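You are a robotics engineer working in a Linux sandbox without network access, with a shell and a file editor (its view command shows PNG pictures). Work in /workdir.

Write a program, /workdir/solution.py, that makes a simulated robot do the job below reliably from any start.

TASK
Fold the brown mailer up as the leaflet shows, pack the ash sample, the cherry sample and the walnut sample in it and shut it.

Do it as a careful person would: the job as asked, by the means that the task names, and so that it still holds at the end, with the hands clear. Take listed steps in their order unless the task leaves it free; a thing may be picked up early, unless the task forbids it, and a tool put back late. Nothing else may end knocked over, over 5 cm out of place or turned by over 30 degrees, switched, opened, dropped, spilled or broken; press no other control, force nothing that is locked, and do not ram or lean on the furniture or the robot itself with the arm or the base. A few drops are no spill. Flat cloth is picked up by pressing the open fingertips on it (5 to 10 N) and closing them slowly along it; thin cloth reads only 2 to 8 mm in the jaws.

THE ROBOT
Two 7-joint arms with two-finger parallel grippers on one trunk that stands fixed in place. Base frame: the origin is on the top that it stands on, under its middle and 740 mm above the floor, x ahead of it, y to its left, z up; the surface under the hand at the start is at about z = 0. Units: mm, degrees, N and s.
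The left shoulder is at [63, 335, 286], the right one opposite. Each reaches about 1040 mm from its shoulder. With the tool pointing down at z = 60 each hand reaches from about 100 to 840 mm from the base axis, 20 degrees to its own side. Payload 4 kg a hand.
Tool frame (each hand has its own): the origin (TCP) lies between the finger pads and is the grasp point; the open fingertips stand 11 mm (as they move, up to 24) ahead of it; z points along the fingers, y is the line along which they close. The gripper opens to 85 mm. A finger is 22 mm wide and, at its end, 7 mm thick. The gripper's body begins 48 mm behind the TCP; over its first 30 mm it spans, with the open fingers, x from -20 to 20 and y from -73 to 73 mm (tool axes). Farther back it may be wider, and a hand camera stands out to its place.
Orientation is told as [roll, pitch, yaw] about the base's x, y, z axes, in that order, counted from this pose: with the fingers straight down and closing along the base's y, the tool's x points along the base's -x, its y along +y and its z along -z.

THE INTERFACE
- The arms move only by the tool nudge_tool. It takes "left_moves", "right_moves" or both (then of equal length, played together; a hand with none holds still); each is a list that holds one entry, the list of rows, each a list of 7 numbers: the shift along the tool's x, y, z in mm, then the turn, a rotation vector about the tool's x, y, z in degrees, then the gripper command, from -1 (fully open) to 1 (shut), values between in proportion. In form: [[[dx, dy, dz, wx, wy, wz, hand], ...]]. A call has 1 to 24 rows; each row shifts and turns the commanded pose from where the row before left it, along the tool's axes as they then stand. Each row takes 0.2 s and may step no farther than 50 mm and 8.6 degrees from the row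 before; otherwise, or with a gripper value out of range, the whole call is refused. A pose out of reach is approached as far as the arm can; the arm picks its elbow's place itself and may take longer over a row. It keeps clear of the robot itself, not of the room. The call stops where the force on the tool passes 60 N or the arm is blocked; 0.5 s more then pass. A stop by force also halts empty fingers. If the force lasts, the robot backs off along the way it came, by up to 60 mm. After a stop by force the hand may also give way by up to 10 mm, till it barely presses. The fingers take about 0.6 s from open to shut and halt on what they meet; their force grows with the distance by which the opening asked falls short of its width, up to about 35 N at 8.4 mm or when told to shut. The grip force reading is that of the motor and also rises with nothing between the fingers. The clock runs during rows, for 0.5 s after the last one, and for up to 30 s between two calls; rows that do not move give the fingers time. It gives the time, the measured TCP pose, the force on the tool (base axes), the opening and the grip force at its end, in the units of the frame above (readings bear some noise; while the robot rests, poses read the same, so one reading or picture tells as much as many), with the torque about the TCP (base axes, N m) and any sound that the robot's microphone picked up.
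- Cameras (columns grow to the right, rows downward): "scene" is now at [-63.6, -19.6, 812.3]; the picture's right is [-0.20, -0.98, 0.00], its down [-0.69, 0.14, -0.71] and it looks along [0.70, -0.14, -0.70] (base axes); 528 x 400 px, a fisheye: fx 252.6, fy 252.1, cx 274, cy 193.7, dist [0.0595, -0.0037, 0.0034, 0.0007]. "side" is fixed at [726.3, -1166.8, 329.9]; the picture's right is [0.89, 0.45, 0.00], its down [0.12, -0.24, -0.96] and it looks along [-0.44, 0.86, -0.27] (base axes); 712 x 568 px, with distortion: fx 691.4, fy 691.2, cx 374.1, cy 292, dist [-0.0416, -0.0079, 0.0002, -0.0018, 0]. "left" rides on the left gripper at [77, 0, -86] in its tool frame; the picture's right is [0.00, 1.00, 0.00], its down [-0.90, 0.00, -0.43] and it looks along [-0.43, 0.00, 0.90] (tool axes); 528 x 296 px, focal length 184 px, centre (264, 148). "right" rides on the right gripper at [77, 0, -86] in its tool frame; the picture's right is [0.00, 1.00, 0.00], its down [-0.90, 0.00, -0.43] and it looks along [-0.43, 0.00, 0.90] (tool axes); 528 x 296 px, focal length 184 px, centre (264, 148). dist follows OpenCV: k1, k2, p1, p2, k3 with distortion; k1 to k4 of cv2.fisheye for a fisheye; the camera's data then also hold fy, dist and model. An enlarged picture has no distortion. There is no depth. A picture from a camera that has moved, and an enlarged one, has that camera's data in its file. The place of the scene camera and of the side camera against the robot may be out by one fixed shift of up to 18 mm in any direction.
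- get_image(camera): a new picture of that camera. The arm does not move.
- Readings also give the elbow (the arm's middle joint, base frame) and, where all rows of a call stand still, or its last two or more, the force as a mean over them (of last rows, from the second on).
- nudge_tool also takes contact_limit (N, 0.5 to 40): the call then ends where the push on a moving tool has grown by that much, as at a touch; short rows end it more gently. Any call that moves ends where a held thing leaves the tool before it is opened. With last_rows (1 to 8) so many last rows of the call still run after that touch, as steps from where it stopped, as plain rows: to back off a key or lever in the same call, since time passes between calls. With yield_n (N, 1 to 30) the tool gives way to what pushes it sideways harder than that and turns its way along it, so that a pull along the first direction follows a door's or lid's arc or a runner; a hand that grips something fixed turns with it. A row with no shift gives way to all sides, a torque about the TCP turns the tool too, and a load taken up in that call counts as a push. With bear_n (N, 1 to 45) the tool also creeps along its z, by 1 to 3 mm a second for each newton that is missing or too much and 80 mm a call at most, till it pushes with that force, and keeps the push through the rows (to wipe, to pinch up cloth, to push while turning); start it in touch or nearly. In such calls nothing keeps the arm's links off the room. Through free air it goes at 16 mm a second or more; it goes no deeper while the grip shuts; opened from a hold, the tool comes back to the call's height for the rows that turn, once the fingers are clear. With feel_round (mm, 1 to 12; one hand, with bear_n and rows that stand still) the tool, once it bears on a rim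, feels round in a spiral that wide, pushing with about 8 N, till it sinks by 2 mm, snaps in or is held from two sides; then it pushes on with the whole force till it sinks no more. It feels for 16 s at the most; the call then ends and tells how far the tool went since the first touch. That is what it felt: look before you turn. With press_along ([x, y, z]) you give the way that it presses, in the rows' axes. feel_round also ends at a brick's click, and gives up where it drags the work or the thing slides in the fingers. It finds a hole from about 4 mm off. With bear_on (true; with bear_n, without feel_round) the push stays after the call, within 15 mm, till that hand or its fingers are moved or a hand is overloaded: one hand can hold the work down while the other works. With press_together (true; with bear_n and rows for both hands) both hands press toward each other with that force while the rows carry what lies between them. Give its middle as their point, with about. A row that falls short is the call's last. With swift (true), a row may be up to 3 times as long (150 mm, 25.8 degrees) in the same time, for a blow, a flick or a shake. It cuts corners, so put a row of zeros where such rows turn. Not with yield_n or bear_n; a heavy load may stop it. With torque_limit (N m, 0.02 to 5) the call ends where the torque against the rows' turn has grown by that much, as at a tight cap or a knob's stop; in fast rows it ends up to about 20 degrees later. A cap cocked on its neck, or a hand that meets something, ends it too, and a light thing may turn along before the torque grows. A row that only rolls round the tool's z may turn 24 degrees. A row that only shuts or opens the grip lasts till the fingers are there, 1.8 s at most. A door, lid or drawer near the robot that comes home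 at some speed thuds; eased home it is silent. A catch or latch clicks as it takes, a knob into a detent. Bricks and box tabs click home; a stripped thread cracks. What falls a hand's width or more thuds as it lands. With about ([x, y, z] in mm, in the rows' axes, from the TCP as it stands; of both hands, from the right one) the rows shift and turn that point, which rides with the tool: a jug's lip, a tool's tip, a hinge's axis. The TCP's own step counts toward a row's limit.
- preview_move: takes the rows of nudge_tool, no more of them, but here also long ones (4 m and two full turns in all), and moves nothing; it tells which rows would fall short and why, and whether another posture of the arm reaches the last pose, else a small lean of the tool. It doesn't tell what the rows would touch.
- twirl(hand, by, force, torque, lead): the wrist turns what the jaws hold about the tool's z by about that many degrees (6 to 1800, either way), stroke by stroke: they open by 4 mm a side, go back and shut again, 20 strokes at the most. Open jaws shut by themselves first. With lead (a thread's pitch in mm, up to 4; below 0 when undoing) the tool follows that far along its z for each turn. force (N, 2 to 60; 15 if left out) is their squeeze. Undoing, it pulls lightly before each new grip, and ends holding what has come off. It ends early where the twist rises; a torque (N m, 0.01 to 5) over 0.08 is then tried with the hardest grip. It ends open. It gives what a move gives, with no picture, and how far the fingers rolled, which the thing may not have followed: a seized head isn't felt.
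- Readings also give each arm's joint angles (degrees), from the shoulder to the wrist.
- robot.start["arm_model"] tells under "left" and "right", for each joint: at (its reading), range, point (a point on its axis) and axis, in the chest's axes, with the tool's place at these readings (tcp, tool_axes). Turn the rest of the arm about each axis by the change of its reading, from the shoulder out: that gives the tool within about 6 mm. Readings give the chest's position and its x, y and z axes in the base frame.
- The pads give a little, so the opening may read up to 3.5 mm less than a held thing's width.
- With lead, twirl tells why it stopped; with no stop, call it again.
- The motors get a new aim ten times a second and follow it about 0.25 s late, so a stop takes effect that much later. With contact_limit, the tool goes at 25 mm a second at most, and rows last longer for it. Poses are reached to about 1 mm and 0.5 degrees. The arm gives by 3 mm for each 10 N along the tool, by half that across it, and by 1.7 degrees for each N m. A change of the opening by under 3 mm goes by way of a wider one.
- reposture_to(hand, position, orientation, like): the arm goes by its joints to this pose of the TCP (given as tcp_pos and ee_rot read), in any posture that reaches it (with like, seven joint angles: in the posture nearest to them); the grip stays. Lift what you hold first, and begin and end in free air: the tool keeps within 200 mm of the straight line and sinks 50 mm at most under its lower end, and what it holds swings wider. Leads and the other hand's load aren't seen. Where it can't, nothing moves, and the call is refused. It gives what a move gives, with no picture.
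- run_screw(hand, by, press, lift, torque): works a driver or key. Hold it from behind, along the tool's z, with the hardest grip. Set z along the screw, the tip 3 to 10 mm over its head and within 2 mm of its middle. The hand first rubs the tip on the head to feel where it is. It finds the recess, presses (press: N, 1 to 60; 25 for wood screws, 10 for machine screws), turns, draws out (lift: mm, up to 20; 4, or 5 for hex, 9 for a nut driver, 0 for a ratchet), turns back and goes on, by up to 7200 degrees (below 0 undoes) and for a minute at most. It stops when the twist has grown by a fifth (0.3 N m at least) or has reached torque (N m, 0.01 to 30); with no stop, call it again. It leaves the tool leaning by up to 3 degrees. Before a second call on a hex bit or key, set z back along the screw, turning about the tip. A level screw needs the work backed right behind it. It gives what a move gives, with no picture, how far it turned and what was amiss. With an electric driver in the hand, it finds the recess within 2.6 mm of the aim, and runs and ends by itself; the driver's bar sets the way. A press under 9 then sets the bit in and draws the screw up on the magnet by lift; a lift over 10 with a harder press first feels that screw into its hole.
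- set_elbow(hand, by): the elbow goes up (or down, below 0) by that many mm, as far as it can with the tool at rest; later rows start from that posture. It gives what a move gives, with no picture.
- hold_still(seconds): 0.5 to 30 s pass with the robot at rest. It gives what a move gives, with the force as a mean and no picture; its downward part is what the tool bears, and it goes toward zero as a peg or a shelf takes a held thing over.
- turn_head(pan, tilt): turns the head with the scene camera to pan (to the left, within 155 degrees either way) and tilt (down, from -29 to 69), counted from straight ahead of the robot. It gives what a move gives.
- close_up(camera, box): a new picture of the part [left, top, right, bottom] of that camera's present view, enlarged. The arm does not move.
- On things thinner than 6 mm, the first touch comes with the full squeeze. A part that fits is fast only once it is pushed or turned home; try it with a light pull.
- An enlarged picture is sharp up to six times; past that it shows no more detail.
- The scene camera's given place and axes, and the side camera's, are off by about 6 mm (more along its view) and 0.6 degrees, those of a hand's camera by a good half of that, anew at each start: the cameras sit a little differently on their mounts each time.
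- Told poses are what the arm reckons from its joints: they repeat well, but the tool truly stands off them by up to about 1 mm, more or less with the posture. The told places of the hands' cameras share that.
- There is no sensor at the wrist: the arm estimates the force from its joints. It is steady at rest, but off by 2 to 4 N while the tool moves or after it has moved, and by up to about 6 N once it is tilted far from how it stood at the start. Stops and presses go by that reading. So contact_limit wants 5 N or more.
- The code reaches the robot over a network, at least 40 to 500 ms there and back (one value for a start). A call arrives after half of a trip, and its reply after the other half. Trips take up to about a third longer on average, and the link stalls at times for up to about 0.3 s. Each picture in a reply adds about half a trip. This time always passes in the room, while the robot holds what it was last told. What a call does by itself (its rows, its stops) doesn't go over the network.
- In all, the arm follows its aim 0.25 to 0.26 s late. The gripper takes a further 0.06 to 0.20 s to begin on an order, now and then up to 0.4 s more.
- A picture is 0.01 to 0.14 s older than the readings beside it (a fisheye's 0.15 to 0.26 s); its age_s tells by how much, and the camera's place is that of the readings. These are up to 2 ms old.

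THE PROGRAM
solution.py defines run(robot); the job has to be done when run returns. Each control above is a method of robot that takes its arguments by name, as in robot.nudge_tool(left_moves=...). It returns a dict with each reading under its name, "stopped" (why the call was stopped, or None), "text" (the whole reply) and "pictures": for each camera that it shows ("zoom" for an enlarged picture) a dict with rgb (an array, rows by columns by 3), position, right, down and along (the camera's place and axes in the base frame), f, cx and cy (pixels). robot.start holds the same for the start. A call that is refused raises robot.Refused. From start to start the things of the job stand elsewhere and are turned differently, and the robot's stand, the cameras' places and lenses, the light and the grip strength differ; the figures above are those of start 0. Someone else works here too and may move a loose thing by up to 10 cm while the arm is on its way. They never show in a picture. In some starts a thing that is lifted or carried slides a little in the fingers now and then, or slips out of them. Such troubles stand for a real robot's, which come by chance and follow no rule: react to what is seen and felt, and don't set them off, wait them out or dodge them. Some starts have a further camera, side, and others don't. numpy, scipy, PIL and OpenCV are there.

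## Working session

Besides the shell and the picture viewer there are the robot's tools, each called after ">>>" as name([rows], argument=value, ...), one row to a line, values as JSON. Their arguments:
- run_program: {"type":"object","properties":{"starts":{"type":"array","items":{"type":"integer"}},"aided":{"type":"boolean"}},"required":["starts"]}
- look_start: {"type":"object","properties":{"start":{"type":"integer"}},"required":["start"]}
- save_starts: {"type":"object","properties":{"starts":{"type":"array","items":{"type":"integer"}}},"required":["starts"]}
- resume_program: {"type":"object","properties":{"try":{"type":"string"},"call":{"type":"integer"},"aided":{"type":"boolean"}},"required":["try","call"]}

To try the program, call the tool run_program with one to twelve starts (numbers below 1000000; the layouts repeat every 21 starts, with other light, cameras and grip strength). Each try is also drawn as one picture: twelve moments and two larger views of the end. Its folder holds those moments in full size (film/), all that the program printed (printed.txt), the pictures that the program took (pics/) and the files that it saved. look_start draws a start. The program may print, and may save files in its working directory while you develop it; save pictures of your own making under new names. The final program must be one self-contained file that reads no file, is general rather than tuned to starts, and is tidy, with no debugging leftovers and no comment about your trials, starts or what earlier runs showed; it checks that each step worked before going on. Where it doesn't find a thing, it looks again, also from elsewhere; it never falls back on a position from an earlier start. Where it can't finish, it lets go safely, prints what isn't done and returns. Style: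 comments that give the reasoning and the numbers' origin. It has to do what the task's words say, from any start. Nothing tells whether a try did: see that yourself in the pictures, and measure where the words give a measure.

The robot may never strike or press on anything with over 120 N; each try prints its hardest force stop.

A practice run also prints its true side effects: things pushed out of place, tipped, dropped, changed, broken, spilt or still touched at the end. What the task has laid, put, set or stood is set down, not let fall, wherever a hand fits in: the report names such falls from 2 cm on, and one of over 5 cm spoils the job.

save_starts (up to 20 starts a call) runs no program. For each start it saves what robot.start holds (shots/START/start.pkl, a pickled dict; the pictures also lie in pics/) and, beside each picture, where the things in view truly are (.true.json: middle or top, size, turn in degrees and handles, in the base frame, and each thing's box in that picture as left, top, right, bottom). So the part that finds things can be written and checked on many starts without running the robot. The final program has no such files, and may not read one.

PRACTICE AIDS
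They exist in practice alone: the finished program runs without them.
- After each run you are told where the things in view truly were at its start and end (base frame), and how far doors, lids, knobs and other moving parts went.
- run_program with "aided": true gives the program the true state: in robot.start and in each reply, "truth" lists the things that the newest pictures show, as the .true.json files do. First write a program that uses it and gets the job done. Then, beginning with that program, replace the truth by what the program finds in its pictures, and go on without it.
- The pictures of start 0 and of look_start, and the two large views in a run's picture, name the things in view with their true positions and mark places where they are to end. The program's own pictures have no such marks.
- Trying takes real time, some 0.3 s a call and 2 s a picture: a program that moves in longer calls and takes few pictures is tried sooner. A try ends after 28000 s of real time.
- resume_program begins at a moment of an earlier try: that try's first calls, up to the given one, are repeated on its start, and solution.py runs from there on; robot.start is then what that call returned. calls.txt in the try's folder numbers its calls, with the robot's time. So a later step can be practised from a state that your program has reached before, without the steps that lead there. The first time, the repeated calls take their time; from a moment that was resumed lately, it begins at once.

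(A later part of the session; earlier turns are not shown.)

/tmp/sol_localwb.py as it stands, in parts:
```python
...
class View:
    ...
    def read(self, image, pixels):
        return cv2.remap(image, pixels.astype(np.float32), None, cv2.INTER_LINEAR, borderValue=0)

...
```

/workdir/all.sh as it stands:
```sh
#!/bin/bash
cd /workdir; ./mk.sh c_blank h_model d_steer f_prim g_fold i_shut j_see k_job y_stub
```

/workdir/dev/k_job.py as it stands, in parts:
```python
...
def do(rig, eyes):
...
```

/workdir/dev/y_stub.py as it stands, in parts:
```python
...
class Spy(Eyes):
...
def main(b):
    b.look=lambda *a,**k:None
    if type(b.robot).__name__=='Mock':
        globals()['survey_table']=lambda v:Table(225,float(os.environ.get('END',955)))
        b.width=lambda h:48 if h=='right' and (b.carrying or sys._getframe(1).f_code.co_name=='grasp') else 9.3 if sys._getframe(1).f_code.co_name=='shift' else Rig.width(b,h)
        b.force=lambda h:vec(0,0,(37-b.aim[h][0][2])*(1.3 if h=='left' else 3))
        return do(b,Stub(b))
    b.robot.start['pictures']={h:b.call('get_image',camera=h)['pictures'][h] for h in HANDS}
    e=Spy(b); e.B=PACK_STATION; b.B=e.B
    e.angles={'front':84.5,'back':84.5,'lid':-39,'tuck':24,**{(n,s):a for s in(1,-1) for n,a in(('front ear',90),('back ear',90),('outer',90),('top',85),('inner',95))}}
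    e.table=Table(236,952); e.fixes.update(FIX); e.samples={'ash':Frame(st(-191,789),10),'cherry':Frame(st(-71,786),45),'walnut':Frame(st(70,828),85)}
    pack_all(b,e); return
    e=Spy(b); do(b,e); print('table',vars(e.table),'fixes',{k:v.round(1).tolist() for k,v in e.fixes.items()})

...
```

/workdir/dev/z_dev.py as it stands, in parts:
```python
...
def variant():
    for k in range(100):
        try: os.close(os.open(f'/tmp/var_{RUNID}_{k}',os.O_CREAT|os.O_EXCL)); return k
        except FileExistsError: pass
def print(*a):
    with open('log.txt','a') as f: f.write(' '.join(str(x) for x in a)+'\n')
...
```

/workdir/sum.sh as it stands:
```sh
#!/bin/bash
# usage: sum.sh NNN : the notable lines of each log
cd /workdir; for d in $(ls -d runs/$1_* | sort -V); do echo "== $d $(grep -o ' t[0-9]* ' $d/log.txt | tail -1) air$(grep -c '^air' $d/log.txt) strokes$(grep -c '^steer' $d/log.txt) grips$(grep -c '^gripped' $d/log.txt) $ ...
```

>>> resume_program(try="066_start111", call=309, aided=true)

```text
start 111: the program ran to its end; ended at 672 s after 119 calls; force stops 0; side effects: none; picture: runs/069_start111/film.png
truly, at the start (base frame, mm): brown mailer middle [288.0, -393.0, 2.0], turned -80.0 degrees; ash sample middle [420.0, -694.0, 8.0], turned 10.0 degrees; brown mailer inside top [292.0, -392.0, 3.0], turned -80.0 degrees; cherry sample middle [515.0, -591.0, 8.0], turned -83.0 degrees; walnut sample middle [635.0, -537.0, 8.0], turned 85.0 degrees; leaflet middle [589.0, -114.0, 133.0], turned -46.0 degrees; brown mailer left inner wall middle [251.0, -183.0, 2.0], turned to 0.0 degrees (shut 90.0, open 0.0); brown mailer left wall top middle [257.0, -219.0, 2.0], turned to 0.0 degrees (shut 90.0, open 0.0); brown mailer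 right back ear middle [403.0, -502.0, 2.0], turned to 0.0 degrees (shut 90.0, open 0.0); brown mailer left back ear middle [359.0, -251.0, 2.0], turned to 0.0 degrees (shut 90.0, open 0.0); brown mailer right outer wall middle [312.0, -529.0, 2.0], turned to 0.0 degrees (shut 90.0, open 0.0); brown mailer right wall top middle [318.0, -566.0, 2.0], turned to 0.0 degrees (shut 90.0, open 0.0); brown mailer left lid wing middle [455.0, -243.0, 2.0], turned to 0.0 degrees (shut 90.0, open 0.0); brown mailer right inner wall middle [325.0, -602.0, 2.0], turned to 0.0 degrees (shut 90.0, open 0.0); brown mailer left outer wall middle [264.0, -257.0, 2.0], turned to 0.0 degrees (shut 90.0, open 0.0); brown mailer right lid wing middle [496.0, -476.0, 2.0], turned to 0.0 degrees (shut 90.0, open 0.0)
truly, at the end (base frame, mm): brown mailer middle [371.0, -309.0, 2.0], turned 119.0 degrees; ash sample middle [335.0, -257.0, 11.0], turned 28.0 degrees; brown mailer inside top [367.0, -310.0, 3.0], turned 119.0 degrees; cherry sample middle [394.0, -366.0, 11.0], turned 29.0 degrees; walnut sample middle [365.0, -310.0, 11.0], turned -151.0 degrees; brown mailer lid middle [274.0, -361.0, 113.0], turned to -39.2 degrees (shut 90.0, open 0.0); brown mailer right wall top middle [322.0, -221.0, 71.0], turned to 89.7 degrees (shut 90.0, open 0.0); brown mailer left wall top middle [419.0, -396.0, 71.0], turned to 87.5 degrees (shut 90.0, open 0.0); brown mailer back wall middle [314.0, -340.0, 36.0], turned to 84.8 degrees (shut 90.0, open 0.0); brown mailer front wall middle [427.0, -277.0, 36.0], turned to 84.8 degrees (shut 90.0, open 0.0); brown mailer right inner wall middle [324.0, -224.0, 37.0], turned to 89.7 degrees (shut 90.0, open 0.0); brown mailer left inner wall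 middle [417.0, -393.0, 37.0], turned to 91.9 degrees (shut 90.0, open 0.0); brown mailer tuck flap middle [224.0, -389.0, 182.0], turned to 13.0 degrees (shut 90.0, open 0.0); brown mailer right outer wall middle [321.0, -218.0, 36.0], turned to 89.6 degrees (shut 90.0, open 0.0); brown mailer right back ear middle [290.0, -239.0, 37.0], turned to 89.5 degrees (shut 90.0, open 0.0); brown mailer right front ear middle [355.0, -203.0, 37.0], turned to 89.5 degrees (shut 90.0, open 0.0)
truly, parts that move: brown mailer left inner wall turns from 90 (shut) to 0 (open) degrees: 0 at the start, 0 to 128.6 on the way, 91.9 at the end; brown mailer left wall top turns from 90 (shut) to 0 (open) degrees: 0 at the start, -0.5 to 91 on the way, 87.5 at the end; brown mailer right back ear turns from 90 (shut) to 0 (open) degrees: 0 at the start, -52.4 to 152 on the way, 89.5 at the end; brown mailer left back ear turns from 90 (shut) to 0 (open) degrees: 0 at the start, -52.4 to 152.7 on the way, 89.5 at the end; brown mailer right outer wall turns from 90 (shut) to 0 (open) degrees: 0 at the start, 0 to 90.6 on the way, 89.6 at the end; brown mailer right wall top turns from 90 (shut) to 0 (open) degrees: 0 at the start, -0.1 to 91.6 on the way, 89.7 at the end; brown mailer left lid wing turns from 90 (shut) to 0 (open) degrees: 0 at the start, 0 to 0.1 on the way, 0 at the end; brown mailer right inner wall turns from 90 (shut) to 0 (open) degrees: 0 at the start, -0.1 to 130.4 on the way, 89.7 at the end
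```

```bash
cd /workdir && grep -v "locate" runs/069_start111/log.txt | cut -c1-170 | head -40
cp /tmp/y_stub_plain.py dev/y_stub.py; python3 - <<'E'
p='/workdir/dev/y_stub.py'; t=open(p).read()
t=t.replace('''    e=Spy(b); do(b,e)''','''    k=variant(); print('VARIANT',k)
    if k<2: b.fakes=0b1010101
    e=Spy(b); do(b,e)''')
open(p,'w').write(t)
E
./all.sh
```

```text
   sample ash #7 -102 737 26 off 103 err 4.3
   sample ash #9 -104 737 25 off 2 err 2.0
   sample ash #11 -105 737 25 off 1 err 1.5
   STOP #13 nudge_tool stopped in row 4 (right hand): the force on the tool changed by as much as was asked; the commanded pose now lies on the row's line, as far along a
gripped #15 t538 r -290.7 72.6 47.9 F 2.3 2.6 20.1 w28.7
   sample ash #19 -104 738 35 off 1 err 1.4
   STOP #21 nudge_tool stopped in row 4 (right hand): the force on the tool changed by as much as was asked; the commanded pose now lies on the row's line, as far along a
gripped #23 t550 r -292.4 70.7 48.4 F 2.6 1.9 18.2 w28.4
   sample ash #27 -102 737 42 off 3 err 0.7
   STOP #29 nudge_tool stopped in row 4 (right hand): the force on the tool changed by as much as was asked; the commanded pose now lies on the row's line, as far along a
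gripped #31 t561 r -287.8 70.6 40.2 F 2.4 2.7 6.7 w0.0
   sample ash #35 -98 718 42 off 19 err 2.8
   sample ash #37 -98 718 42 off 0 err 2.9
gripped #40 t571 r -271.3 71.6 30.8 F 0.2 1.5 9.5 w48.1
pack #46 t577 q0.95/323 at 45 480 119.0  | err 1.5 -1.2 0.0 +to:90 +in:90
   STOP #48 nudge_tool stopped in row 11 (right hand): the force on the tool changed by as much as was asked; the commanded pose now lies on the row's line, as far along 
down #48 t584 r 25.6 6.1 36.1 F 2.2 2.2 1.6 w48.1
pack #55 t592 q0.95/327 at 45 480 119.0  | err 1.4 -1.0 -0.0 tuc:13 +to:90 +in:90
   contents {'ash': [56.0, 10.0, 90]} [[56.0, 8.0, 11.0]]
   sample cherry #59 -70 781 44 off 5 err 2.5
   sample cherry #61 -69 781 44 off 0 err 2.8
gripped #64 t604 r -321.2 27.0 26.1 F 0.3 1.1 1.3 w48.1
   STOP #66 nudge_tool stopped in row 8 (right hand): the held thing left the tool; the commanded pose is now the measured one 
pack #70 t610 q0.95/322 at 45 480 119.0  | err 1.5 -1.1 0.0 tuc:13 +to:90 +in:90
   contents {'ash': [56.0, 10.0, 90]} [[56.0, 8.0, 11.0]]
   sample cherry #74 -56 760 29 off 25 err 2.3
   sample cherry #76 -56 760 29 off 0 err 2.1
   sample cherry #78 -56 760 28 off 0 err 2.4
gripped #81 t622 r -297.2 19.9 25.7 F 1.2 1.4 -0.2 w48.1
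pack #87 t628 q0.96/331 at 45 480 119.0  | err 1.4 -1.0 -0.0 +to:90 +in:90
down #89 t634 r -25.6 5.7 28.3 F 1.4 0.9 3.7 w48.1
pack #96 t642 q0.96/320 at 45 480 119.0  | err 1.3 -1.1 -0.0 tuc:13 +to:90 +in:90
   contents {'ash': [56.0, 10.0, 90], 'cherry': [-57.0, 6.0, 90]} [[56.0, 8.0, 11.0], [-57.0, 8.0, 11.0]]
   sample walnut #100 71 828 85 off 1 err 1.4
   sample walnut #102 70 828 85 off 1 err 0.6
gripped #105 t655 r -327.4 -119.4 28.3 F 0.4 1.1 -0.5 w48.1
pack #111 t662 q0.95/318 at 45 480 119.0  | err 1.4 -1.1 -0.0 +to:90 +in:90
   STOP #113 nudge_tool stopped in row 11 (right hand): the force on the tool changed by as much as was asked; the commanded pose now lies on the row's line, as far along
down #113 t668 r 1.3 6.5 35.0 F 0.9 2.2 1.5 w48.1
pack #118 t672 q0.95/321 at 45 480 119.0  | err 1.4 -1.1 -0.0 tuc:13 +to:90 +in:90
```

>>> run_program(starts=[2,131,160,162,165,169,172,176], aided=true)

```text
start 2: the program ran to its end; ended at 642 s after 382 calls; force stops 0; side effects: ash sample was let fall 3 cm into its place; picture: runs/070_start2/film.png
truly, at the start (base frame, mm): brown mailer middle [192.0, -204.0, 2.0], turned -111.0 degrees; ash sample middle [377.0, -560.0, 8.0], turned 95.0 degrees; brown mailer inside top [196.0, -205.0, 3.0], turned -111.0 degrees; cherry sample middle [274.0, -473.0, 8.0], turned 91.0 degrees; walnut sample middle [543.0, -425.0, 8.0], turned 22.0 degrees; leaflet middle [495.0, -13.0, 133.0], turned -44.0 degrees; brown mailer left lid wing middle [412.0, -160.0, 2.0], turned to 0.0 degrees (shut 90.0, open 0.0); brown mailer left back ear middle [325.0, -117.0, 2.0], turned to 0.0 degrees (shut 90.0, open 0.0); brown mailer left inner wall middle [267.0, -4.0, 2.0], turned to 0.0 degrees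 (shut 90.0, open 0.0); brown mailer left wall top middle [254.0, -39.0, 2.0], turned to 0.0 degrees (shut 90.0, open 0.0); brown mailer lid middle [370.0, -270.0, 2.0], turned to -0.0 degrees (shut 90.0, open 0.0); brown mailer left outer wall middle [240.0, -75.0, 2.0], turned to 0.0 degrees (shut 90.0, open 0.0); brown mailer tuck flap middle [455.0, -302.0, 2.0], turned to -0.0 degrees (shut 90.0, open 0.0); brown mailer back wall middle [282.0, -237.0, 2.0], turned to -0.0 degrees (shut 90.0, open 0.0); brown mailer right lid wing middle [330.0, -381.0, 2.0], turned to 0.0 degrees (shut 90.0, open 0.0); brown mailer left front ear middle [148.0, -51.0, 2.0], turned to -0.0 degrees (shut 90.0, open 0.0)
truly, at the end (base frame, mm): brown mailer middle [372.0, -306.0, 2.0], turned 119.0 degrees; ash sample middle [305.0, -638.0, 8.0], turned 137.0 degrees; brown mailer inside top [369.0, -308.0, 3.0], turned 119.0 degrees; cherry sample middle [393.0, -606.0, 8.0], turned 135.0 degrees; walnut sample middle [456.0, -556.0, 8.0], turned -45.0 degrees; brown mailer lid middle [277.0, -359.0, 113.0], turned to -38.7 degrees (shut 90.0, open 0.0); brown mailer tuck flap middle [226.0, -387.0, 183.0], turned to 12.4 degrees (shut 90.0, open 0.0); brown mailer right wall top middle [324.0, -219.0, 71.0], turned to 89.2 degrees (shut 90.0, open 0.0); brown mailer left wall top middle [421.0, -394.0, 71.0], turned to 87.0 degrees (shut 90.0, open 0.0); brown mailer right lid wing middle [219.0, -257.0, 114.0], turned to 0.0 degrees (shut 90.0, open 0.0); brown mailer left lid wing middle [333.0, -463.0, 114.0], turned to 0.0 degrees (shut 90.0, open 0.0); brown mailer back wall middle [316.0, -338.0, 36.0], turned to 84.7 degrees (shut 90.0, open 0.0); brown mailer front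 wall middle [429.0, -275.0, 36.0], turned to 84.7 degrees (shut 90.0, open 0.0); brown mailer left inner wall middle [419.0, -391.0, 37.0], turned to 92.4 degrees (shut 90.0, open 0.0); brown mailer right inner wall middle [326.0, -222.0, 37.0], turned to 90.2 degrees (shut 90.0, open 0.0); brown mailer right outer wall middle [322.0, -216.0, 36.0], turned to 89.6 degrees (shut 90.0, open 0.0)
truly, parts that move: brown mailer left lid wing turns from 90 (shut) to 0 (open) degrees: 0 at the start, 0 to 0.1 on the way, 0 at the end; brown mailer left back ear turns from 90 (shut) to 0 (open) degrees: 0 at the start, -48.4 to 151.9 on the way, 89.5 at the end; brown mailer left inner wall turns from 90 (shut) to 0 (open) degrees: 0 at the start, 0 to 127.6 on the way, 92.4 at the end; brown mailer left wall top turns from 90 (shut) to 0 (open) degrees: 0 at the start, -0.3 to 90.8 on the way, 87 at the end; brown mailer lid turns from 90 (shut) to 0 (open) degrees: -0 at the start, -74.6 to 11.7 on the way, -38.7 at the end; brown mailer left outer wall turns from 90 (shut) to 0 (open) degrees: 0 at the start, -0.1 to 90.7 on the way, 89.6 at the end; brown mailer tuck flap turns from 90 (shut) to 0 (open) degrees: -0 at the start, -0 to 20.1 on the way, 12.4 at the end; brown mailer back wall turns from 90 (shut) to 0 (open) degrees: -0 at the start, -0 to 152.1 on the way, 84.7 at the end

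start 131: the program ran to its end; ended at 780 s after 487 calls; force stops 0; side effects: none; picture: runs/070_start131/film.png
truly, at the start (base frame, mm): brown mailer middle [250.0, -419.0, 2.0], turned -84.0 degrees; ash sample middle [497.0, -721.0, 8.0], turned 179.0 degrees; brown mailer inside top [254.0, -418.0, 3.0], turned -84.0 degrees; cherry sample middle [435.0, -623.0, 8.0], turned -47.0 degrees; walnut sample middle [661.0, -484.0, 8.0], turned 96.0 degrees; leaflet middle [581.0, -106.0, 133.0], turned -46.0 degrees; brown mailer right lid wing middle [452.0, -515.0, 2.0], turned to 0.0 degrees (shut 90.0, open 0.0); brown mailer right back ear middle [358.0, -535.0, 2.0], turned to 0.0 degrees (shut 90.0, open 0.0); brown mailer lid middle [439.0, -398.0, 2.0], turned to -0.0 degrees (shut 90.0, open 0.0); brown mailer tuck flap middle [529.0, -388.0, 2.0], turned to -0.0 degrees (shut 90.0, open 0.0); brown mailer back wall middle [345.0, -408.0, 2.0], turned to -0.0 degrees (shut 90.0, open 0.0); brown mailer right outer wall middle [265.0, -556.0, 2.0], turned to 0.0 degrees (shut 90.0, open 0.0); brown mailer right wall top middle [269.0, -594.0, 2.0], turned to 0.0 degrees (shut 90.0, open 0.0); brown mailer right inner wall middle [273.0, -631.0, 2.0], turned to 0.0 degrees (shut 90.0, open 0.0); brown mailer left lid wing middle [427.0, -281.0, 2.0], turned to 0.0 degrees (shut 90.0, open 0.0); brown mailer left back ear middle [330.0, -282.0, 2.0], turned to 0.0 degrees (shut 90.0, open 0.0)
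truly, at the end (base frame, mm): brown mailer middle [463.0, -424.0, 2.0], turned 89.0 degrees; ash sample middle [458.0, -363.0, 11.0], turned 180.0 degrees; brown mailer inside top [459.0, -424.0, 3.0], turned 89.0 degrees; cherry sample middle [456.0, -486.0, 11.0], turned -2.0 degrees; walnut sample middle [461.0, -425.0, 11.0], turned 178.0 degrees; brown mailer right wall top middle [465.0, -324.0, 71.0], turned to 86.7 degrees (shut 90.0, open 0.0); brown mailer lid middle [456.0, -424.0, 69.0], turned to 96.0 degrees (shut 90.0, open 0.0); brown mailer right outer wall middle [465.0, -321.0, 36.0], turned to 89.6 degrees (shut 90.0, open 0.0); brown mailer right front ear middle [502.0, -325.0, 37.0], turned to 89.5 degrees (shut 90.0, open 0.0); brown mailer right lid wing middle [457.0, -333.0, 43.0], turned to 91.1 degrees (shut 90.0, open 0.0); brown mailer right inner wall middle [465.0, -328.0, 37.0], turned to 92.7 degrees (shut 90.0, open 0.0); leaflet middle [581.0, -106.0, 133.0], turned -46.0 degrees; brown mailer right back ear middle [428.0, -323.0, 37.0], turned to 89.5 degrees (shut 90.0, open 0.0); brown mailer left wall top middle [461.0, -524.0, 71.0], turned to 84.1 degrees (shut 90.0, open 0.0); brown mailer tuck flap middle [519.0, -425.0, 36.0], turned to 82.8 degrees (shut 90.0, open 0.0); brown mailer front wall middle [528.0, -425.0, 36.0], turned to 84.5 degrees (shut 90.0, open 0.0)
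truly, parts that move: brown mailer right lid wing turns from 90 (shut) to 0 (open) degrees: 0 at the start, -0.4 to 153.5 on the way, 91.1 at the end; brown mailer right back ear turns from 90 (shut) to 0 (open) degrees: 0 at the start, -56.9 to 154.3 on the way, 89.5 at the end; brown mailer lid turns from 90 (shut) to 0 (open) degrees: -0 at the start, -75.9 to 96 on the way, 96 at the end; brown mailer tuck flap turns from 90 (shut) to 0 (open) degrees: -0 at the start, -0 to 102.1 on the way, 82.8 at the end; brown mailer back wall turns from 90 (shut) to 0 (open) degrees: -0 at the start, -0 to 154.6 on the way, 85.4 at the end; brown mailer right outer wall turns from 90 (shut) to 0 (open) degrees: 0 at the start, 0 to 90.6 on the way, 89.6 at the end; brown mailer right wall top turns from 90 (shut) to 0 (open) degrees: 0 at the start, -0.3 to 90.6 on the way, 86.7 at the end; brown mailer right inner wall turns from 90 (shut) to 0 (open) degrees: 0 at the start, 0 to 129.4 on the way, 92.7 at the end

start 160: the program ran to its end; ended at 795 s after 490 calls; force stops 0; side effects: none; picture: runs/070_start160/film.png
truly, at the start (base frame, mm): brown mailer middle [208.0, -481.0, 2.0], turned -43.0 degrees; ash sample middle [659.0, -436.0, 8.0], turned 161.0 degrees; brown mailer inside top [210.0, -479.0, 3.0], turned -43.0 degrees; cherry sample middle [504.0, -452.0, 8.0], turned 78.0 degrees; walnut sample middle [475.0, -675.0, 8.0], turned -133.0 degrees; brown mailer right inner wall middle [365.0, -626.0, 2.0], turned to 0.0 degrees (shut 90.0, open 0.0); leaflet middle [568.0, -108.0, 133.0], turned -42.0 degrees; brown mailer right wall top middle [337.0, -600.0, 2.0], turned to 0.0 degrees (shut 90.0, open 0.0); brown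 mailer right back ear middle [366.0, -498.0, 2.0], turned to 0.0 degrees (shut 90.0, open 0.0); brown mailer right outer wall middle [309.0, -575.0, 2.0], turned to 0.0 degrees (shut 90.0, open 0.0); brown mailer right lid wing middle [424.0, -421.0, 2.0], turned to 0.0 degrees (shut 90.0, open 0.0); brown mailer right front ear middle [238.0, -637.0, 2.0], turned to -0.0 degrees (shut 90.0, open 0.0); brown mailer back wall middle [273.0, -411.0, 2.0], turned to -0.0 degrees (shut 90.0, open 0.0); brown mailer lid middle [337.0, -341.0, 2.0], turned to -0.0 degrees (shut 90.0, open 0.0); brown mailer front wall middle [143.0, -552.0, 2.0], turned to 0.0 degrees (shut 90.0, open 0.0); brown mailer tuck flap middle [398.0, -274.0, 2.0], turned to -0.0 degrees (shut 90.0, open 0.0)
truly, at the end (base frame, mm): brown mailer middle [462.0, -424.0, 2.0], turned 89.0 degrees; ash sample middle [458.0, -368.0, 11.0], turned 179.0 degrees; brown mailer inside top [458.0, -424.0, 3.0], turned 89.0 degrees; cherry sample middle [456.0, -477.0, 11.0], turned -179.0 degrees; walnut sample middle [455.0, -423.0, 11.0], turned 178.0 degrees; brown mailer right wall top middle [464.0, -324.0, 71.0], turned to 87.3 degrees (shut 90.0, open 0.0); leaflet middle [568.0, -108.0, 133.0], turned -42.0 degrees; brown mailer lid middle [455.0, -424.0, 69.0], turned to 96.2 degrees (shut 90.0, open 0.0); brown mailer right outer wall middle [464.0, -320.0, 36.0], turned to 89.6 degrees (shut 90.0, open 0.0); brown mailer right front ear middle [501.0, -324.0, 37.0], turned to 89.5 degrees (shut 90.0, open 0.0); brown mailer right inner wall middle [464.0, -327.0, 37.0], turned to 92.1 degrees (shut 90.0, open 0.0); brown mailer right lid wing middle [456.0, -332.0, 43.0], turned to 90.7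 degrees (shut 90.0, open 0.0); brown mailer right back ear middle [427.0, -323.0, 37.0], turned to 89.5 degrees (shut 90.0, open 0.0); brown mailer left wall top middle [460.0, -524.0, 71.0], turned to 85.4 degrees (shut 90.0, open 0.0); brown mailer tuck flap middle [518.0, -425.0, 36.0], turned to 82.7 degrees (shut 90.0, open 0.0); brown mailer front wall middle [527.0, -425.0, 36.0], turned to 84.5 degrees (shut 90.0, open 0.0)
truly, parts that move: brown mailer right inner wall turns from 90 (shut) to 0 (open) degrees: 0 at the start, -0.1 to 128.4 on the way, 92.1 at the end; brown mailer right wall top turns from 90 (shut) to 0 (open) degrees: 0 at the start, -0.1 to 90.6 on the way, 87.3 at the end; brown mailer right back ear turns from 90 (shut) to 0 (open) degrees: 0 at the start, -53.7 to 153.1 on the way, 89.5 at the end; brown mailer right outer wall turns from 90 (shut) to 0 (open) degrees: 0 at the start, 0 to 90.6 on the way, 89.6 at the end; brown mailer right lid wing turns from 90 (shut) to 0 (open) degrees: 0 at the start, -0.3 to 152.8 on the way, 90.7 at the end; brown mailer right front ear turns from 90 (shut) to 0 (open) degrees: -0 at the start, -18.1 to 152.7 on the way, 89.5 at the end; brown mailer back wall turns from 90 (shut) to 0 (open) degrees: -0 at the start, -0.1 to 153.6 on the way, 85.5 at the end; brown mailer lid turns from 90 (shut) to 0 (open) degrees: -0 at the start, -74.7 to 96.2 on the way, 96.2 at the end

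start 162: the program ran to its end; ended at 960 s after 524 calls; force stops 1, the hardest at 60 N; side effects: none; picture: runs/070_start162/film.png
truly, at the start (base frame, mm): brown mailer middle [303.0, -323.0, 2.0], turned 60.0 degrees; ash sample middle [382.0, -592.0, 8.0], turned 131.0 degrees; brown mailer inside top [300.0, -321.0, 3.0], turned 60.0 degrees; cherry sample middle [464.0, -476.0, 8.0], turned -87.0 degrees; walnut sample middle [626.0, -433.0, 8.0], turned 79.0 degrees; leaflet middle [491.0, -12.0, 133.0], turned -44.0 degrees; brown mailer left front ear middle [322.0, -480.0, 2.0], turned to -0.0 degrees (shut 90.0, open 0.0); brown mailer right inner wall middle [410.0, -138.0, 2.0], turned to 0.0 degrees (shut 90.0, open 0.0); brown mailer front wall middle [386.0, -371.0, 2.0], turned to 0.0 degrees (shut 90.0, open 0.0); brown mailer right wall top middle [391.0, -170.0, 2.0], turned to 0.0 degrees (shut 90.0, open 0.0); brown mailer left outer wall middle [234.0, -442.0, 2.0], turned to 0.0 degrees (shut 90.0, open 0.0); brown mailer right outer wall middle [372.0, -203.0, 2.0], turned to 0.0 degrees (shut 90.0, open 0.0); brown mailer right front ear middle [449.0, -259.0, 2.0], turned to -0.0 degrees (shut 90.0, open 0.0); brown mailer left wall top middle [215.0, -475.0, 2.0], turned to 0.0 degrees (shut 90.0, open 0.0); brown mailer left inner wall middle [197.0, -507.0, 2.0], turned to 0.0 degrees (shut 90.0, open 0.0); brown mailer right back ear middle [285.0, -165.0, 2.0], turned to 0.0 degrees (shut 90.0, open 0.0)
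truly, at the end (base frame, mm): brown mailer middle [462.0, -425.0, 2.0], turned 89.0 degrees; ash sample middle [458.0, -363.0, 11.0], turned 179.0 degrees; brown mailer inside top [458.0, -424.0, 3.0], turned 89.0 degrees; cherry sample middle [457.0, -485.0, 11.0], turned -1.0 degrees; walnut sample middle [461.0, -424.0, 11.0], turned 178.0 degrees; brown mailer right wall top middle [464.0, -324.0, 71.0], turned to 82.9 degrees (shut 90.0, open 0.0); brown mailer lid middle [454.0, -424.0, 69.0], turned to 97.4 degrees (shut 90.0, open 0.0); brown mailer right outer wall middle [464.0, -321.0, 36.0], turned to 89.6 degrees (shut 90.0, open 0.0); brown mailer right front ear middle [502.0, -325.0, 37.0], turned to 89.5 degrees (shut 90.0, open 0.0); brown mailer right inner wall middle [464.0, -328.0, 37.0], turned to 96.4 degrees (shut 90.0, open 0.0); brown mailer right lid wing middle [455.0, -333.0, 43.0], turned to 91.6 degrees (shut 90.0, open 0.0); brown mailer right back ear middle [427.0, -324.0, 37.0], turned to 89.5 degrees (shut 90.0, open 0.0); brown mailer left wall top middle [460.0, -525.0, 71.0], turned to 85.1 degrees (shut 90.0, open 0.0); brown mailer tuck flap middle [517.0, -426.0, 36.0], turned to 81.3 degrees (shut 90.0, open 0.0); brown mailer front wall middle [527.0, -426.0, 36.0], turned to 84.6 degrees (shut 90.0, open 0.0); brown mailer left lid wing middle [451.0, -517.0, 43.0], turned to 89.1 degrees (shut 90.0, open 0.0)
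truly, parts that move: brown mailer left front ear turns from 90 (shut) to 0 (open) degrees: -0 at the start, -19.8 to 152.1 on the way, 89.5 at the end; brown mailer right inner wall turns from 90 (shut) to 0 (open) degrees: 0 at the start, -0.1 to 132.4 on the way, 96.4 at the end; brown mailer front wall turns from 90 (shut) to 0 (open) degrees: 0 at the start, 0 to 143.6 on the way, 84.6 at the end; brown mailer right wall top turns from 90 (shut) to 0 (open) degrees: 0 at the start, -0.1 to 90.8 on the way, 82.9 at the end; brown mailer left outer wall turns from 90 (shut) to 0 (open) degrees: 0 at the start, 0 to 91.1 on the way, 89.6 at the end; brown mailer right outer wall turns from 90 (shut) to 0 (open) degrees: 0 at the start, 0 to 90.6 on the way, 89.6 at the end; brown mailer right front ear turns from 90 (shut) to 0 (open) degrees: -0 at the start, -19.8 to 150.6 on the way, 89.5 at the end; brown mailer left wall top turns from 90 (shut) to 0 (open) degrees: 0 at the start, -0.5 to 91 on the way, 85.1 at the end

start 165: the program ran to its end; ended at 297 s after 207 calls; force stops 0; side effects: none; picture: runs/070_start165/film.png
truly, at the start (base frame, mm): brown mailer middle [241.0, -414.0, 2.0], turned -35.0 degrees; ash sample middle [375.0, -664.0, 8.0], turned 127.0 degrees; brown mailer inside top [243.0, -411.0, 3.0], turned -35.0 degrees; cherry sample middle [552.0, -578.0, 8.0], turned 98.0 degrees; walnut sample middle [621.0, -485.0, 8.0], turned 121.0 degrees; leaflet middle [570.0, -111.0, 133.0], turned -44.0 degrees; brown mailer right back ear middle [400.0, -410.0, 2.0], turned to 0.0 degrees (shut 90.0, open 0.0); brown mailer right outer wall middle [354.0, -494.0, 2.0], turned to 0.0 degrees (shut 90.0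, open 0.0); brown mailer right wall top middle [385.0, -516.0, 2.0], turned to 0.0 degrees (shut 90.0, open 0.0); brown mailer right lid wing middle [447.0, -326.0, 2.0], turned to 0.0 degrees (shut 90.0, open 0.0); brown mailer right inner wall middle [415.0, -537.0, 2.0], turned to 0.0 degrees (shut 90.0, open 0.0); brown mailer back wall middle [296.0, -336.0, 2.0], turned to -0.0 degrees (shut 90.0, open 0.0); brown mailer lid middle [350.0, -259.0, 2.0], turned to -0.0 degrees (shut 90.0, open 0.0); brown mailer right front ear middle [291.0, -565.0, 2.0], turned to -0.0 degrees (shut 90.0, open 0.0); brown mailer tuck flap middle [403.0, -184.0, 2.0], turned to -0.0 degrees (shut 90.0, open 0.0); brown mailer front wall middle [186.0, -493.0, 2.0], turned to 0.0 degrees (shut 90.0, open 0.0)
truly, at the end (base frame, mm): brown mailer middle [329.0, -296.0, 2.0], turned 152.0 degrees; ash sample middle [394.0, -678.0, 8.0], turned -135.0 degrees; brown mailer inside top [327.0, -299.0, 3.0], turned 152.0 degrees; cherry sample middle [549.0, -579.0, 8.0], turned -135.0 degrees; walnut sample middle [642.0, -501.0, 8.0], turned -135.0 degrees; brown mailer front wall middle [363.0, -231.0, 34.0], turned to 70.4 degrees (shut 90.0, open 0.0); brown mailer right front ear middle [252.0, -169.0, 31.0], turned to -8.8 degrees (shut 90.0, open 0.0); brown mailer left back ear middle [397.0, -439.0, 2.0], turned to 0.2 degrees (shut 90.0, open 0.0); brown mailer back wall middle [284.0, -381.0, 2.0], turned to 0.1 degrees (shut 90.0, open 0.0); brown mailer left outer wall middle [451.0, -361.0, 2.0], turned to 0.2 degrees (shut 90.0, open 0.0); brown mailer left lid wing middle [343.0, -520.0, 2.0], turned to 0.0 degrees (shut 90.0, open 0.0); brown mailer left front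 ear middle [477.0, -288.0, 31.0], turned to -8.8 degrees (shut 90.0, open 0.0); brown mailer lid middle [239.0, -464.0, 2.0], turned to -0.1 degrees (shut 90.0, open 0.0); leaflet middle [570.0, -111.0, 133.0], turned -44.0 degrees; brown mailer left wall top middle [484.0, -378.0, 2.0], turned to 0.1 degrees (shut 90.0, open 0.0); brown mailer right outer wall middle [207.0, -231.0, 2.0], turned to 0.0 degrees (shut 90.0, open 0.0)
truly, parts that move: brown mailer right back ear turns from 90 (shut) to 0 (open) degrees: 0 at the start, 0 to 0.1 on the way, 0.1 at the end; brown mailer right outer wall turns from 90 (shut) to 0 (open) degrees: 0 at the start, 0 to 0.4 on the way, 0 at the end; brown mailer right wall top turns from 90 (shut) to 0 (open) degrees: 0 at the start, 0 to 0 on the way, -0 at the end; brown mailer right lid wing turns from 90 (shut) to 0 (open) degrees: 0 at the start, 0 to 0.6 on the way, 0.6 at the end; brown mailer right inner wall turns from 90 (shut) to 0 (open) degrees: 0 at the start, 0 to 0 on the way, 0 at the end; brown mailer back wall turns from 90 (shut) to 0 (open) degrees: -0 at the start, -0 to 6.4 on the way, 0.1 at the end; brown mailer lid turns from 90 (shut) to 0 (open) degrees: -0 at the start, -0.2 to 0.1 on the way, -0.1 at the end; brown mailer right front ear turns from 90 (shut) to 0 (open) degrees: -0 at the start, -21.3 to -0 on the way, -8.8 at the end

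start 169: the program ran to its end; ended at 817 s after 481 calls; force stops 0; side effects: none; picture: runs/070_start169/film.png
truly, at the start (base frame, mm): brown mailer middle [292.0, -469.0, 2.0], turned -57.0 degrees; ash sample middle [479.0, -772.0, 8.0], turned 53.0 degrees; brown mailer inside top [295.0, -467.0, 3.0], turned -57.0 degrees; cherry sample middle [510.0, -609.0, 8.0], turned -65.0 degrees; walnut sample middle [672.0, -452.0, 8.0], turned -139.0 degrees; leaflet middle [582.0, -104.0, 133.0], turned -43.0 degrees; brown mailer right back ear middle [441.0, -523.0, 2.0], turned to 0.0 degrees (shut 90.0, open 0.0); brown mailer right outer wall middle [368.0, -584.0, 2.0], turned to 0.0 degrees (shut 90.0, open 0.0); brown mailer right wall top middle [389.0, -616.0, 2.0], turned to 0.0 degrees (shut 90.0, open 0.0); brown mailer back wall middle [372.0, -416.0, 2.0], turned to -0.0 degrees (shut 90.0, open 0.0); brown mailer right lid wing middle [516.0, -462.0, 2.0], turned to 0.0 degrees (shut 90.0, open 0.0); brown mailer right inner wall middle [409.0, -647.0, 2.0], turned to 0.0 degrees (shut 90.0, open 0.0); brown mailer right front ear middle [283.0, -627.0, 2.0], turned to -0.0 degrees (shut 90.0, open 0.0); brown mailer lid middle [451.0, -364.0, 2.0], turned to -0.0 degrees (shut 90.0, open 0.0); brown mailer left lid wing middle [387.0, -266.0, 2.0], turned to 0.0 degrees (shut 90.0, open 0.0); brown mailer front wall middle [212.0, -521.0, 2.0], turned to 0.0 degrees (shut 90.0, open 0.0)
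truly, at the end (base frame, mm): brown mailer middle [460.0, -426.0, 2.0], turned 89.0 degrees; ash sample middle [456.0, -369.0, 11.0], turned -1.0 degrees; brown mailer inside top [456.0, -426.0, 3.0], turned 89.0 degrees; cherry sample middle [453.0, -486.0, 11.0], turned -1.0 degrees; walnut sample middle [455.0, -427.0, 11.0], turned 179.0 degrees; brown mailer right wall top middle [462.0, -326.0, 71.0], turned to 86.8 degrees (shut 90.0, open 0.0); brown mailer lid middle [453.0, -426.0, 68.0], turned to 96.3 degrees (shut 90.0, open 0.0); brown mailer right outer wall middle [462.0, -322.0, 36.0], turned to 89.6 degrees (shut 90.0, open 0.0); brown mailer right front ear middle [499.0, -326.0, 37.0], turned to 89.5 degrees (shut 90.0, open 0.0); brown mailer right inner wall middle [462.0, -329.0, 37.0], turned to 92.6 degrees (shut 90.0, open 0.0); brown mailer right lid wing middle [454.0, -334.0, 42.0], turned to 90.6 degrees (shut 90.0, open 0.0); brown mailer right back ear middle [425.0, -325.0, 37.0], turned to 89.5 degrees (shut 90.0, open 0.0); leaflet middle [582.0, -104.0, 133.0], turned -43.0 degrees; brown mailer left wall top middle [458.0, -526.0, 71.0], turned to 85.1 degrees (shut 90.0, open 0.0); brown mailer tuck flap middle [516.0, -427.0, 35.0], turned to 82.7 degrees (shut 90.0, open 0.0); brown mailer front wall middle [525.0, -427.0, 36.0], turned to 84.6 degrees (shut 90.0, open 0.0)
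truly, parts that move: brown mailer right back ear turns from 90 (shut) to 0 (open) degrees: 0 at the start, -49.3 to 153.4 on the way, 89.5 at the end; brown mailer right outer wall turns from 90 (shut) to 0 (open) degrees: 0 at the start, -0.1 to 90.6 on the way, 89.6 at the end; brown mailer right wall top turns from 90 (shut) to 0 (open) degrees: 0 at the start, -0.1 to 91 on the way, 86.8 at the end; brown mailer back wall turns from 90 (shut) to 0 (open) degrees: -0 at the start, -0 to 152.4 on the way, 85.9 at the end; brown mailer right lid wing turns from 90 (shut) to 0 (open) degrees: 0 at the start, -0.3 to 152.9 on the way, 90.6 at the end; brown mailer right inner wall turns from 90 (shut) to 0 (open) degrees: 0 at the start, -0.1 to 128.9 on the way, 92.6 at the end; brown mailer right front ear turns from 90 (shut) to 0 (open) degrees: -0 at the start, -21 to 153.6 on the way, 89.5 at the end; brown mailer lid turns from 90 (shut) to 0 (open) degrees: -0 at the start, -74.9 to 96.3 on the way, 96.3 at the end

start 172: the program ran to its end; ended at 901 s after 515 calls; force stops 0; side effects: none; picture: runs/070_start172/film.png
truly, at the start (base frame, mm): brown mailer middle [315.0, -347.0, 2.0], turned 89.0 degrees; ash sample middle [493.0, -685.0, 8.0], turned -119.0 degrees; brown mailer inside top [311.0, -347.0, 3.0], turned 89.0 degrees; cherry sample middle [687.0, -565.0, 8.0], turned 4.0 degrees; walnut sample middle [568.0, -421.0, 8.0], turned 159.0 degrees; leaflet middle [581.0, -117.0, 133.0], turned -43.0 degrees; brown mailer left front ear middle [407.0, -476.0, 2.0], turned to -0.0 degrees (shut 90.0, open 0.0); brown mailer left wall top middle [312.0, -523.0, 2.0], turned to 0.0 degrees (shut 90.0, open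 0.0); brown mailer left inner wall middle [311.0, -560.0, 2.0], turned to 0.0 degrees (shut 90.0, open 0.0); brown mailer left outer wall middle [313.0, -485.0, 2.0], turned to 0.0 degrees (shut 90.0, open 0.0); brown mailer front wall middle [411.0, -349.0, 2.0], turned to 0.0 degrees (shut 90.0, open 0.0); brown mailer right front ear middle [412.0, -221.0, 2.0], turned to -0.0 degrees (shut 90.0, open 0.0); brown mailer left back ear middle [218.0, -473.0, 2.0], turned to 0.0 degrees (shut 90.0, open 0.0); brown mailer right inner wall middle [319.0, -134.0, 2.0], turned to 0.0 degrees (shut 90.0, open 0.0); brown mailer right wall top middle [319.0, -171.0, 2.0], turned to 0.0 degrees (shut 90.0, open 0.0); brown mailer right outer wall middle [318.0, -209.0, 2.0], turned to 0.0 degrees (shut 90.0, open 0.0)
truly, at the end (base frame, mm): brown mailer middle [462.0, -423.0, 2.0], turned 89.0 degrees; ash sample middle [459.0, -362.0, 11.0], turned 0.0 degrees; brown mailer inside top [458.0, -423.0, 3.0], turned 89.0 degrees; cherry sample middle [454.0, -483.0, 11.0], turned 0.0 degrees; walnut sample middle [453.0, -422.0, 11.0], turned 179.0 degrees; brown mailer right wall top middle [463.0, -322.0, 71.0], turned to 87.5 degrees (shut 90.0, open 0.0); brown mailer lid middle [456.0, -423.0, 70.0], turned to 94.3 degrees (shut 90.0, open 0.0); leaflet middle [581.0, -117.0, 133.0], turned -43.0 degrees; brown mailer right outer wall middle [463.0, -319.0, 36.0], turned to 89.6 degrees (shut 90.0, open 0.0); brown mailer right front ear middle [500.0, -323.0, 37.0], turned to 89.5 degrees (shut 90.0, open 0.0); brown mailer right lid wing middle [457.0, -331.0, 44.0], turned to 90.2 degrees (shut 90.0, open 0.0); brown mailer right inner wall middle [463.0, -326.0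, 37.0], turned to 91.9 degrees (shut 90.0, open 0.0); brown mailer right back ear middle [427.0, -322.0, 37.0], turned to 89.5 degrees (shut 90.0, open 0.0); brown mailer left wall top middle [461.0, -523.0, 71.0], turned to 86.3 degrees (shut 90.0, open 0.0); brown mailer tuck flap middle [518.0, -423.0, 39.0], turned to 84.4 degrees (shut 90.0, open 0.0); brown mailer front wall middle [527.0, -423.0, 36.0], turned to 84.7 degrees (shut 90.0, open 0.0)
truly, parts that move: brown mailer left front ear turns from 90 (shut) to 0 (open) degrees: -0 at the start, -19 to 152.2 on the way, 89.5 at the end; brown mailer left wall top turns from 90 (shut) to 0 (open) degrees: 0 at the start, -1 to 91.7 on the way, 86.3 at the end; brown mailer left inner wall turns from 90 (shut) to 0 (open) degrees: 0 at the start, 0 to 128.6 on the way, 93 at the end; brown mailer left outer wall turns from 90 (shut) to 0 (open) degrees: 0 at the start, 0 to 90.7 on the way, 89.6 at the end; brown mailer front wall turns from 90 (shut) to 0 (open) degrees: 0 at the start, 0 to 143.3 on the way, 84.7 at the end; brown mailer right front ear turns from 90 (shut) to 0 (open) degrees: -0 at the start, -19 to 152.5 on the way, 89.5 at the end; brown mailer left back ear turns from 90 (shut) to 0 (open) degrees: 0 at the start, -63.8 to 149.5 on the way, 89.5 at the end; brown mailer right inner wall turns from 90 (shut) to 0 (open) degrees: 0 at the start, 0 to 125.4 on the way, 91.9 at the end

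start 176: the program ran to its end; ended at 826 s after 487 calls; force stops 0; side effects: none; picture: runs/070_start176/film.png
truly, at the start (base frame, mm): brown mailer middle [266.0, -433.0, 2.0], turned -46.0 degrees; ash sample middle [454.0, -733.0, 8.0], turned 140.0 degrees; brown mailer inside top [269.0, -430.0, 3.0], turned -46.0 degrees; cherry sample middle [536.0, -610.0, 8.0], turned 72.0 degrees; walnut sample middle [582.0, -474.0, 8.0], turned 31.0 degrees; brown mailer right back ear middle [423.0, -460.0, 2.0], turned to 0.0 degrees (shut 90.0, open 0.0); leaflet middle [576.0, -130.0, 133.0], turned -43.0 degrees; brown mailer right wall top middle [388.0, -560.0, 2.0], turned to 0.0 degrees (shut 90.0, open 0.0); brown mailer right outer wall middle [362.0, -533.0, 2.0], turned to 0.0 degrees (shut 90.0, open 0.0); brown mailer right lid wing middle [486.0, -386.0, 2.0], turned to 0.0 degrees (shut 90.0, open 0.0); brown mailer right inner wall middle [414.0, -587.0, 2.0], turned to 0.0 degrees (shut 90.0, open 0.0); brown mailer left lid wing middle [323.0, -216.0, 2.0], turned to 0.0 degrees (shut 90.0, open 0.0); brown mailer back wall middle [336.0, -367.0, 2.0], turned to -0.0 degrees (shut 90.0, open 0.0); brown mailer lid middle [404.0, -301.0, 2.0], turned to -0.0 degrees (shut 90.0, open 0.0); brown mailer tuck flap middle [470.0, -239.0, 2.0], turned to -0.0 degrees (shut 90.0, open 0.0); brown mailer right front ear middle [286.0, -591.0, 2.0], turned to -0.0 degrees (shut 90.0, open 0.0)
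truly, at the end (base frame, mm): brown mailer middle [460.0, -424.0, 2.0], turned 89.0 degrees; ash sample middle [458.0, -372.0, 11.0], turned 178.0 degrees; brown mailer inside top [456.0, -424.0, 3.0], turned 89.0 degrees; cherry sample middle [453.0, -480.0, 11.0], turned 178.0 degrees; walnut sample middle [458.0, -425.0, 11.0], turned -1.0 degrees; brown mailer right wall top middle [462.0, -324.0, 71.0], turned to 88.2 degrees (shut 90.0, open 0.0); leaflet middle [576.0, -130.0, 133.0], turned -43.0 degrees; brown mailer lid middle [453.0, -424.0, 70.0], turned to 94.7 degrees (shut 90.0, open 0.0); brown mailer right outer wall middle [462.0, -321.0, 36.0], turned to 89.6 degrees (shut 90.0, open 0.0); brown mailer right front ear middle [499.0, -325.0, 37.0], turned to 89.5 degrees (shut 90.0, open 0.0); brown mailer right lid wing middle [455.0, -333.0, 44.0], turned to 91.2 degrees (shut 90.0, open 0.0); brown mailer right inner wall middle [462.0, -328.0, 37.0], turned to 91.2 degrees (shut 90.0, open 0.0); brown mailer right back ear middle [426.0, -323.0, 37.0], turned to 89.5 degrees (shut 90.0, open 0.0); brown mailer left wall top middle [458.0, -524.0, 71.0], turned to 85.7 degrees (shut 90.0, open 0.0); brown mailer tuck flap middle [516.0, -425.0, 39.0], turned to 84.0 degrees (shut 90.0, open 0.0); brown mailer front wall middle [525.0, -425.0, 36.0], turned to 84.8 degrees (shut 90.0, open 0.0)
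truly, parts that move: brown mailer right back ear turns from 90 (shut) to 0 (open) degrees: 0 at the start, -49.9 to 153.7 on the way, 89.5 at the end; brown mailer right wall top turns from 90 (shut) to 0 (open) degrees: 0 at the start, 0 to 91.8 on the way, 88.2 at the end; brown mailer right outer wall turns from 90 (shut) to 0 (open) degrees: 0 at the start, 0 to 90.6 on the way, 89.6 at the end; brown mailer right lid wing turns from 90 (shut) to 0 (open) degrees: 0 at the start, -0.4 to 153.7 on the way, 91.2 at the end; brown mailer right inner wall turns from 90 (shut) to 0 (open) degrees: 0 at the start, 0 to 131.9 on the way, 91.2 at the end; brown mailer left lid wing turns from 90 (shut) to 0 (open) degrees: 0 at the start, -0.1 to 154.5 on the way, 91.5 at the end; brown mailer back wall turns from 90 (shut) to 0 (open) degrees: -0 at the start, -0 to 152.5 on the way, 85.6 at the end; brown mailer lid turns from 90 (shut) to 0 (open) degrees: -0 at the start, -74.5 to 94.7 on the way, 94.7 at the end
```

```bash
cd /workdir; ls runs | tail -20; ./sum.sh 070 2>&1 | head -150
```

```text
067_start2
067_start6
067_start9
068_start124
068_start13
068_start131
068_start14
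068_start140
068_start146
068_start2
068_start7
069_start111
070_start131
070_start160
070_start162
070_start165
070_start169
070_start172
070_start176
070_start2
== runs/070_start2  t633  air3 strokes3 grips10 jolts 0 minq  q0.75
Stopped: the ash sample could not be packed. Not done: packing the samples; bending the lid's wings; shutting the lid.
== runs/070_start131  t780  air4 strokes4 grips5 jolts 0 minq  q0.75
== runs/070_start160  t795  air4 strokes4 grips5 jolts 0 minq  q0.87
== runs/070_start162  t959  air4 strokes3 grips7 jolts 1 minq  q0.78
   STOP #139 nudge_tool stopped in row 11 (left hand): the force on the tool passed its limit at 60 N (the readings are from after the stop); the commanded pose is now th
== runs/070_start165  t288  air0 strokes4 grips4 jolts 1 minq  q0.84
Stopped: the front would not fold. Not done: raising the front and back walls; closing the sides; packing the samples; bending the lid's wings; shutting the lid.
== runs/070_start169  t816  air3 strokes4 grips5 jolts 0 minq  q0.79
== runs/070_start172  t900  air3 strokes3 grips4 jolts 4 minq  q0.80
== runs/070_start176  t825  air3 strokes4 grips5 jolts 0 minq  q0.80
```

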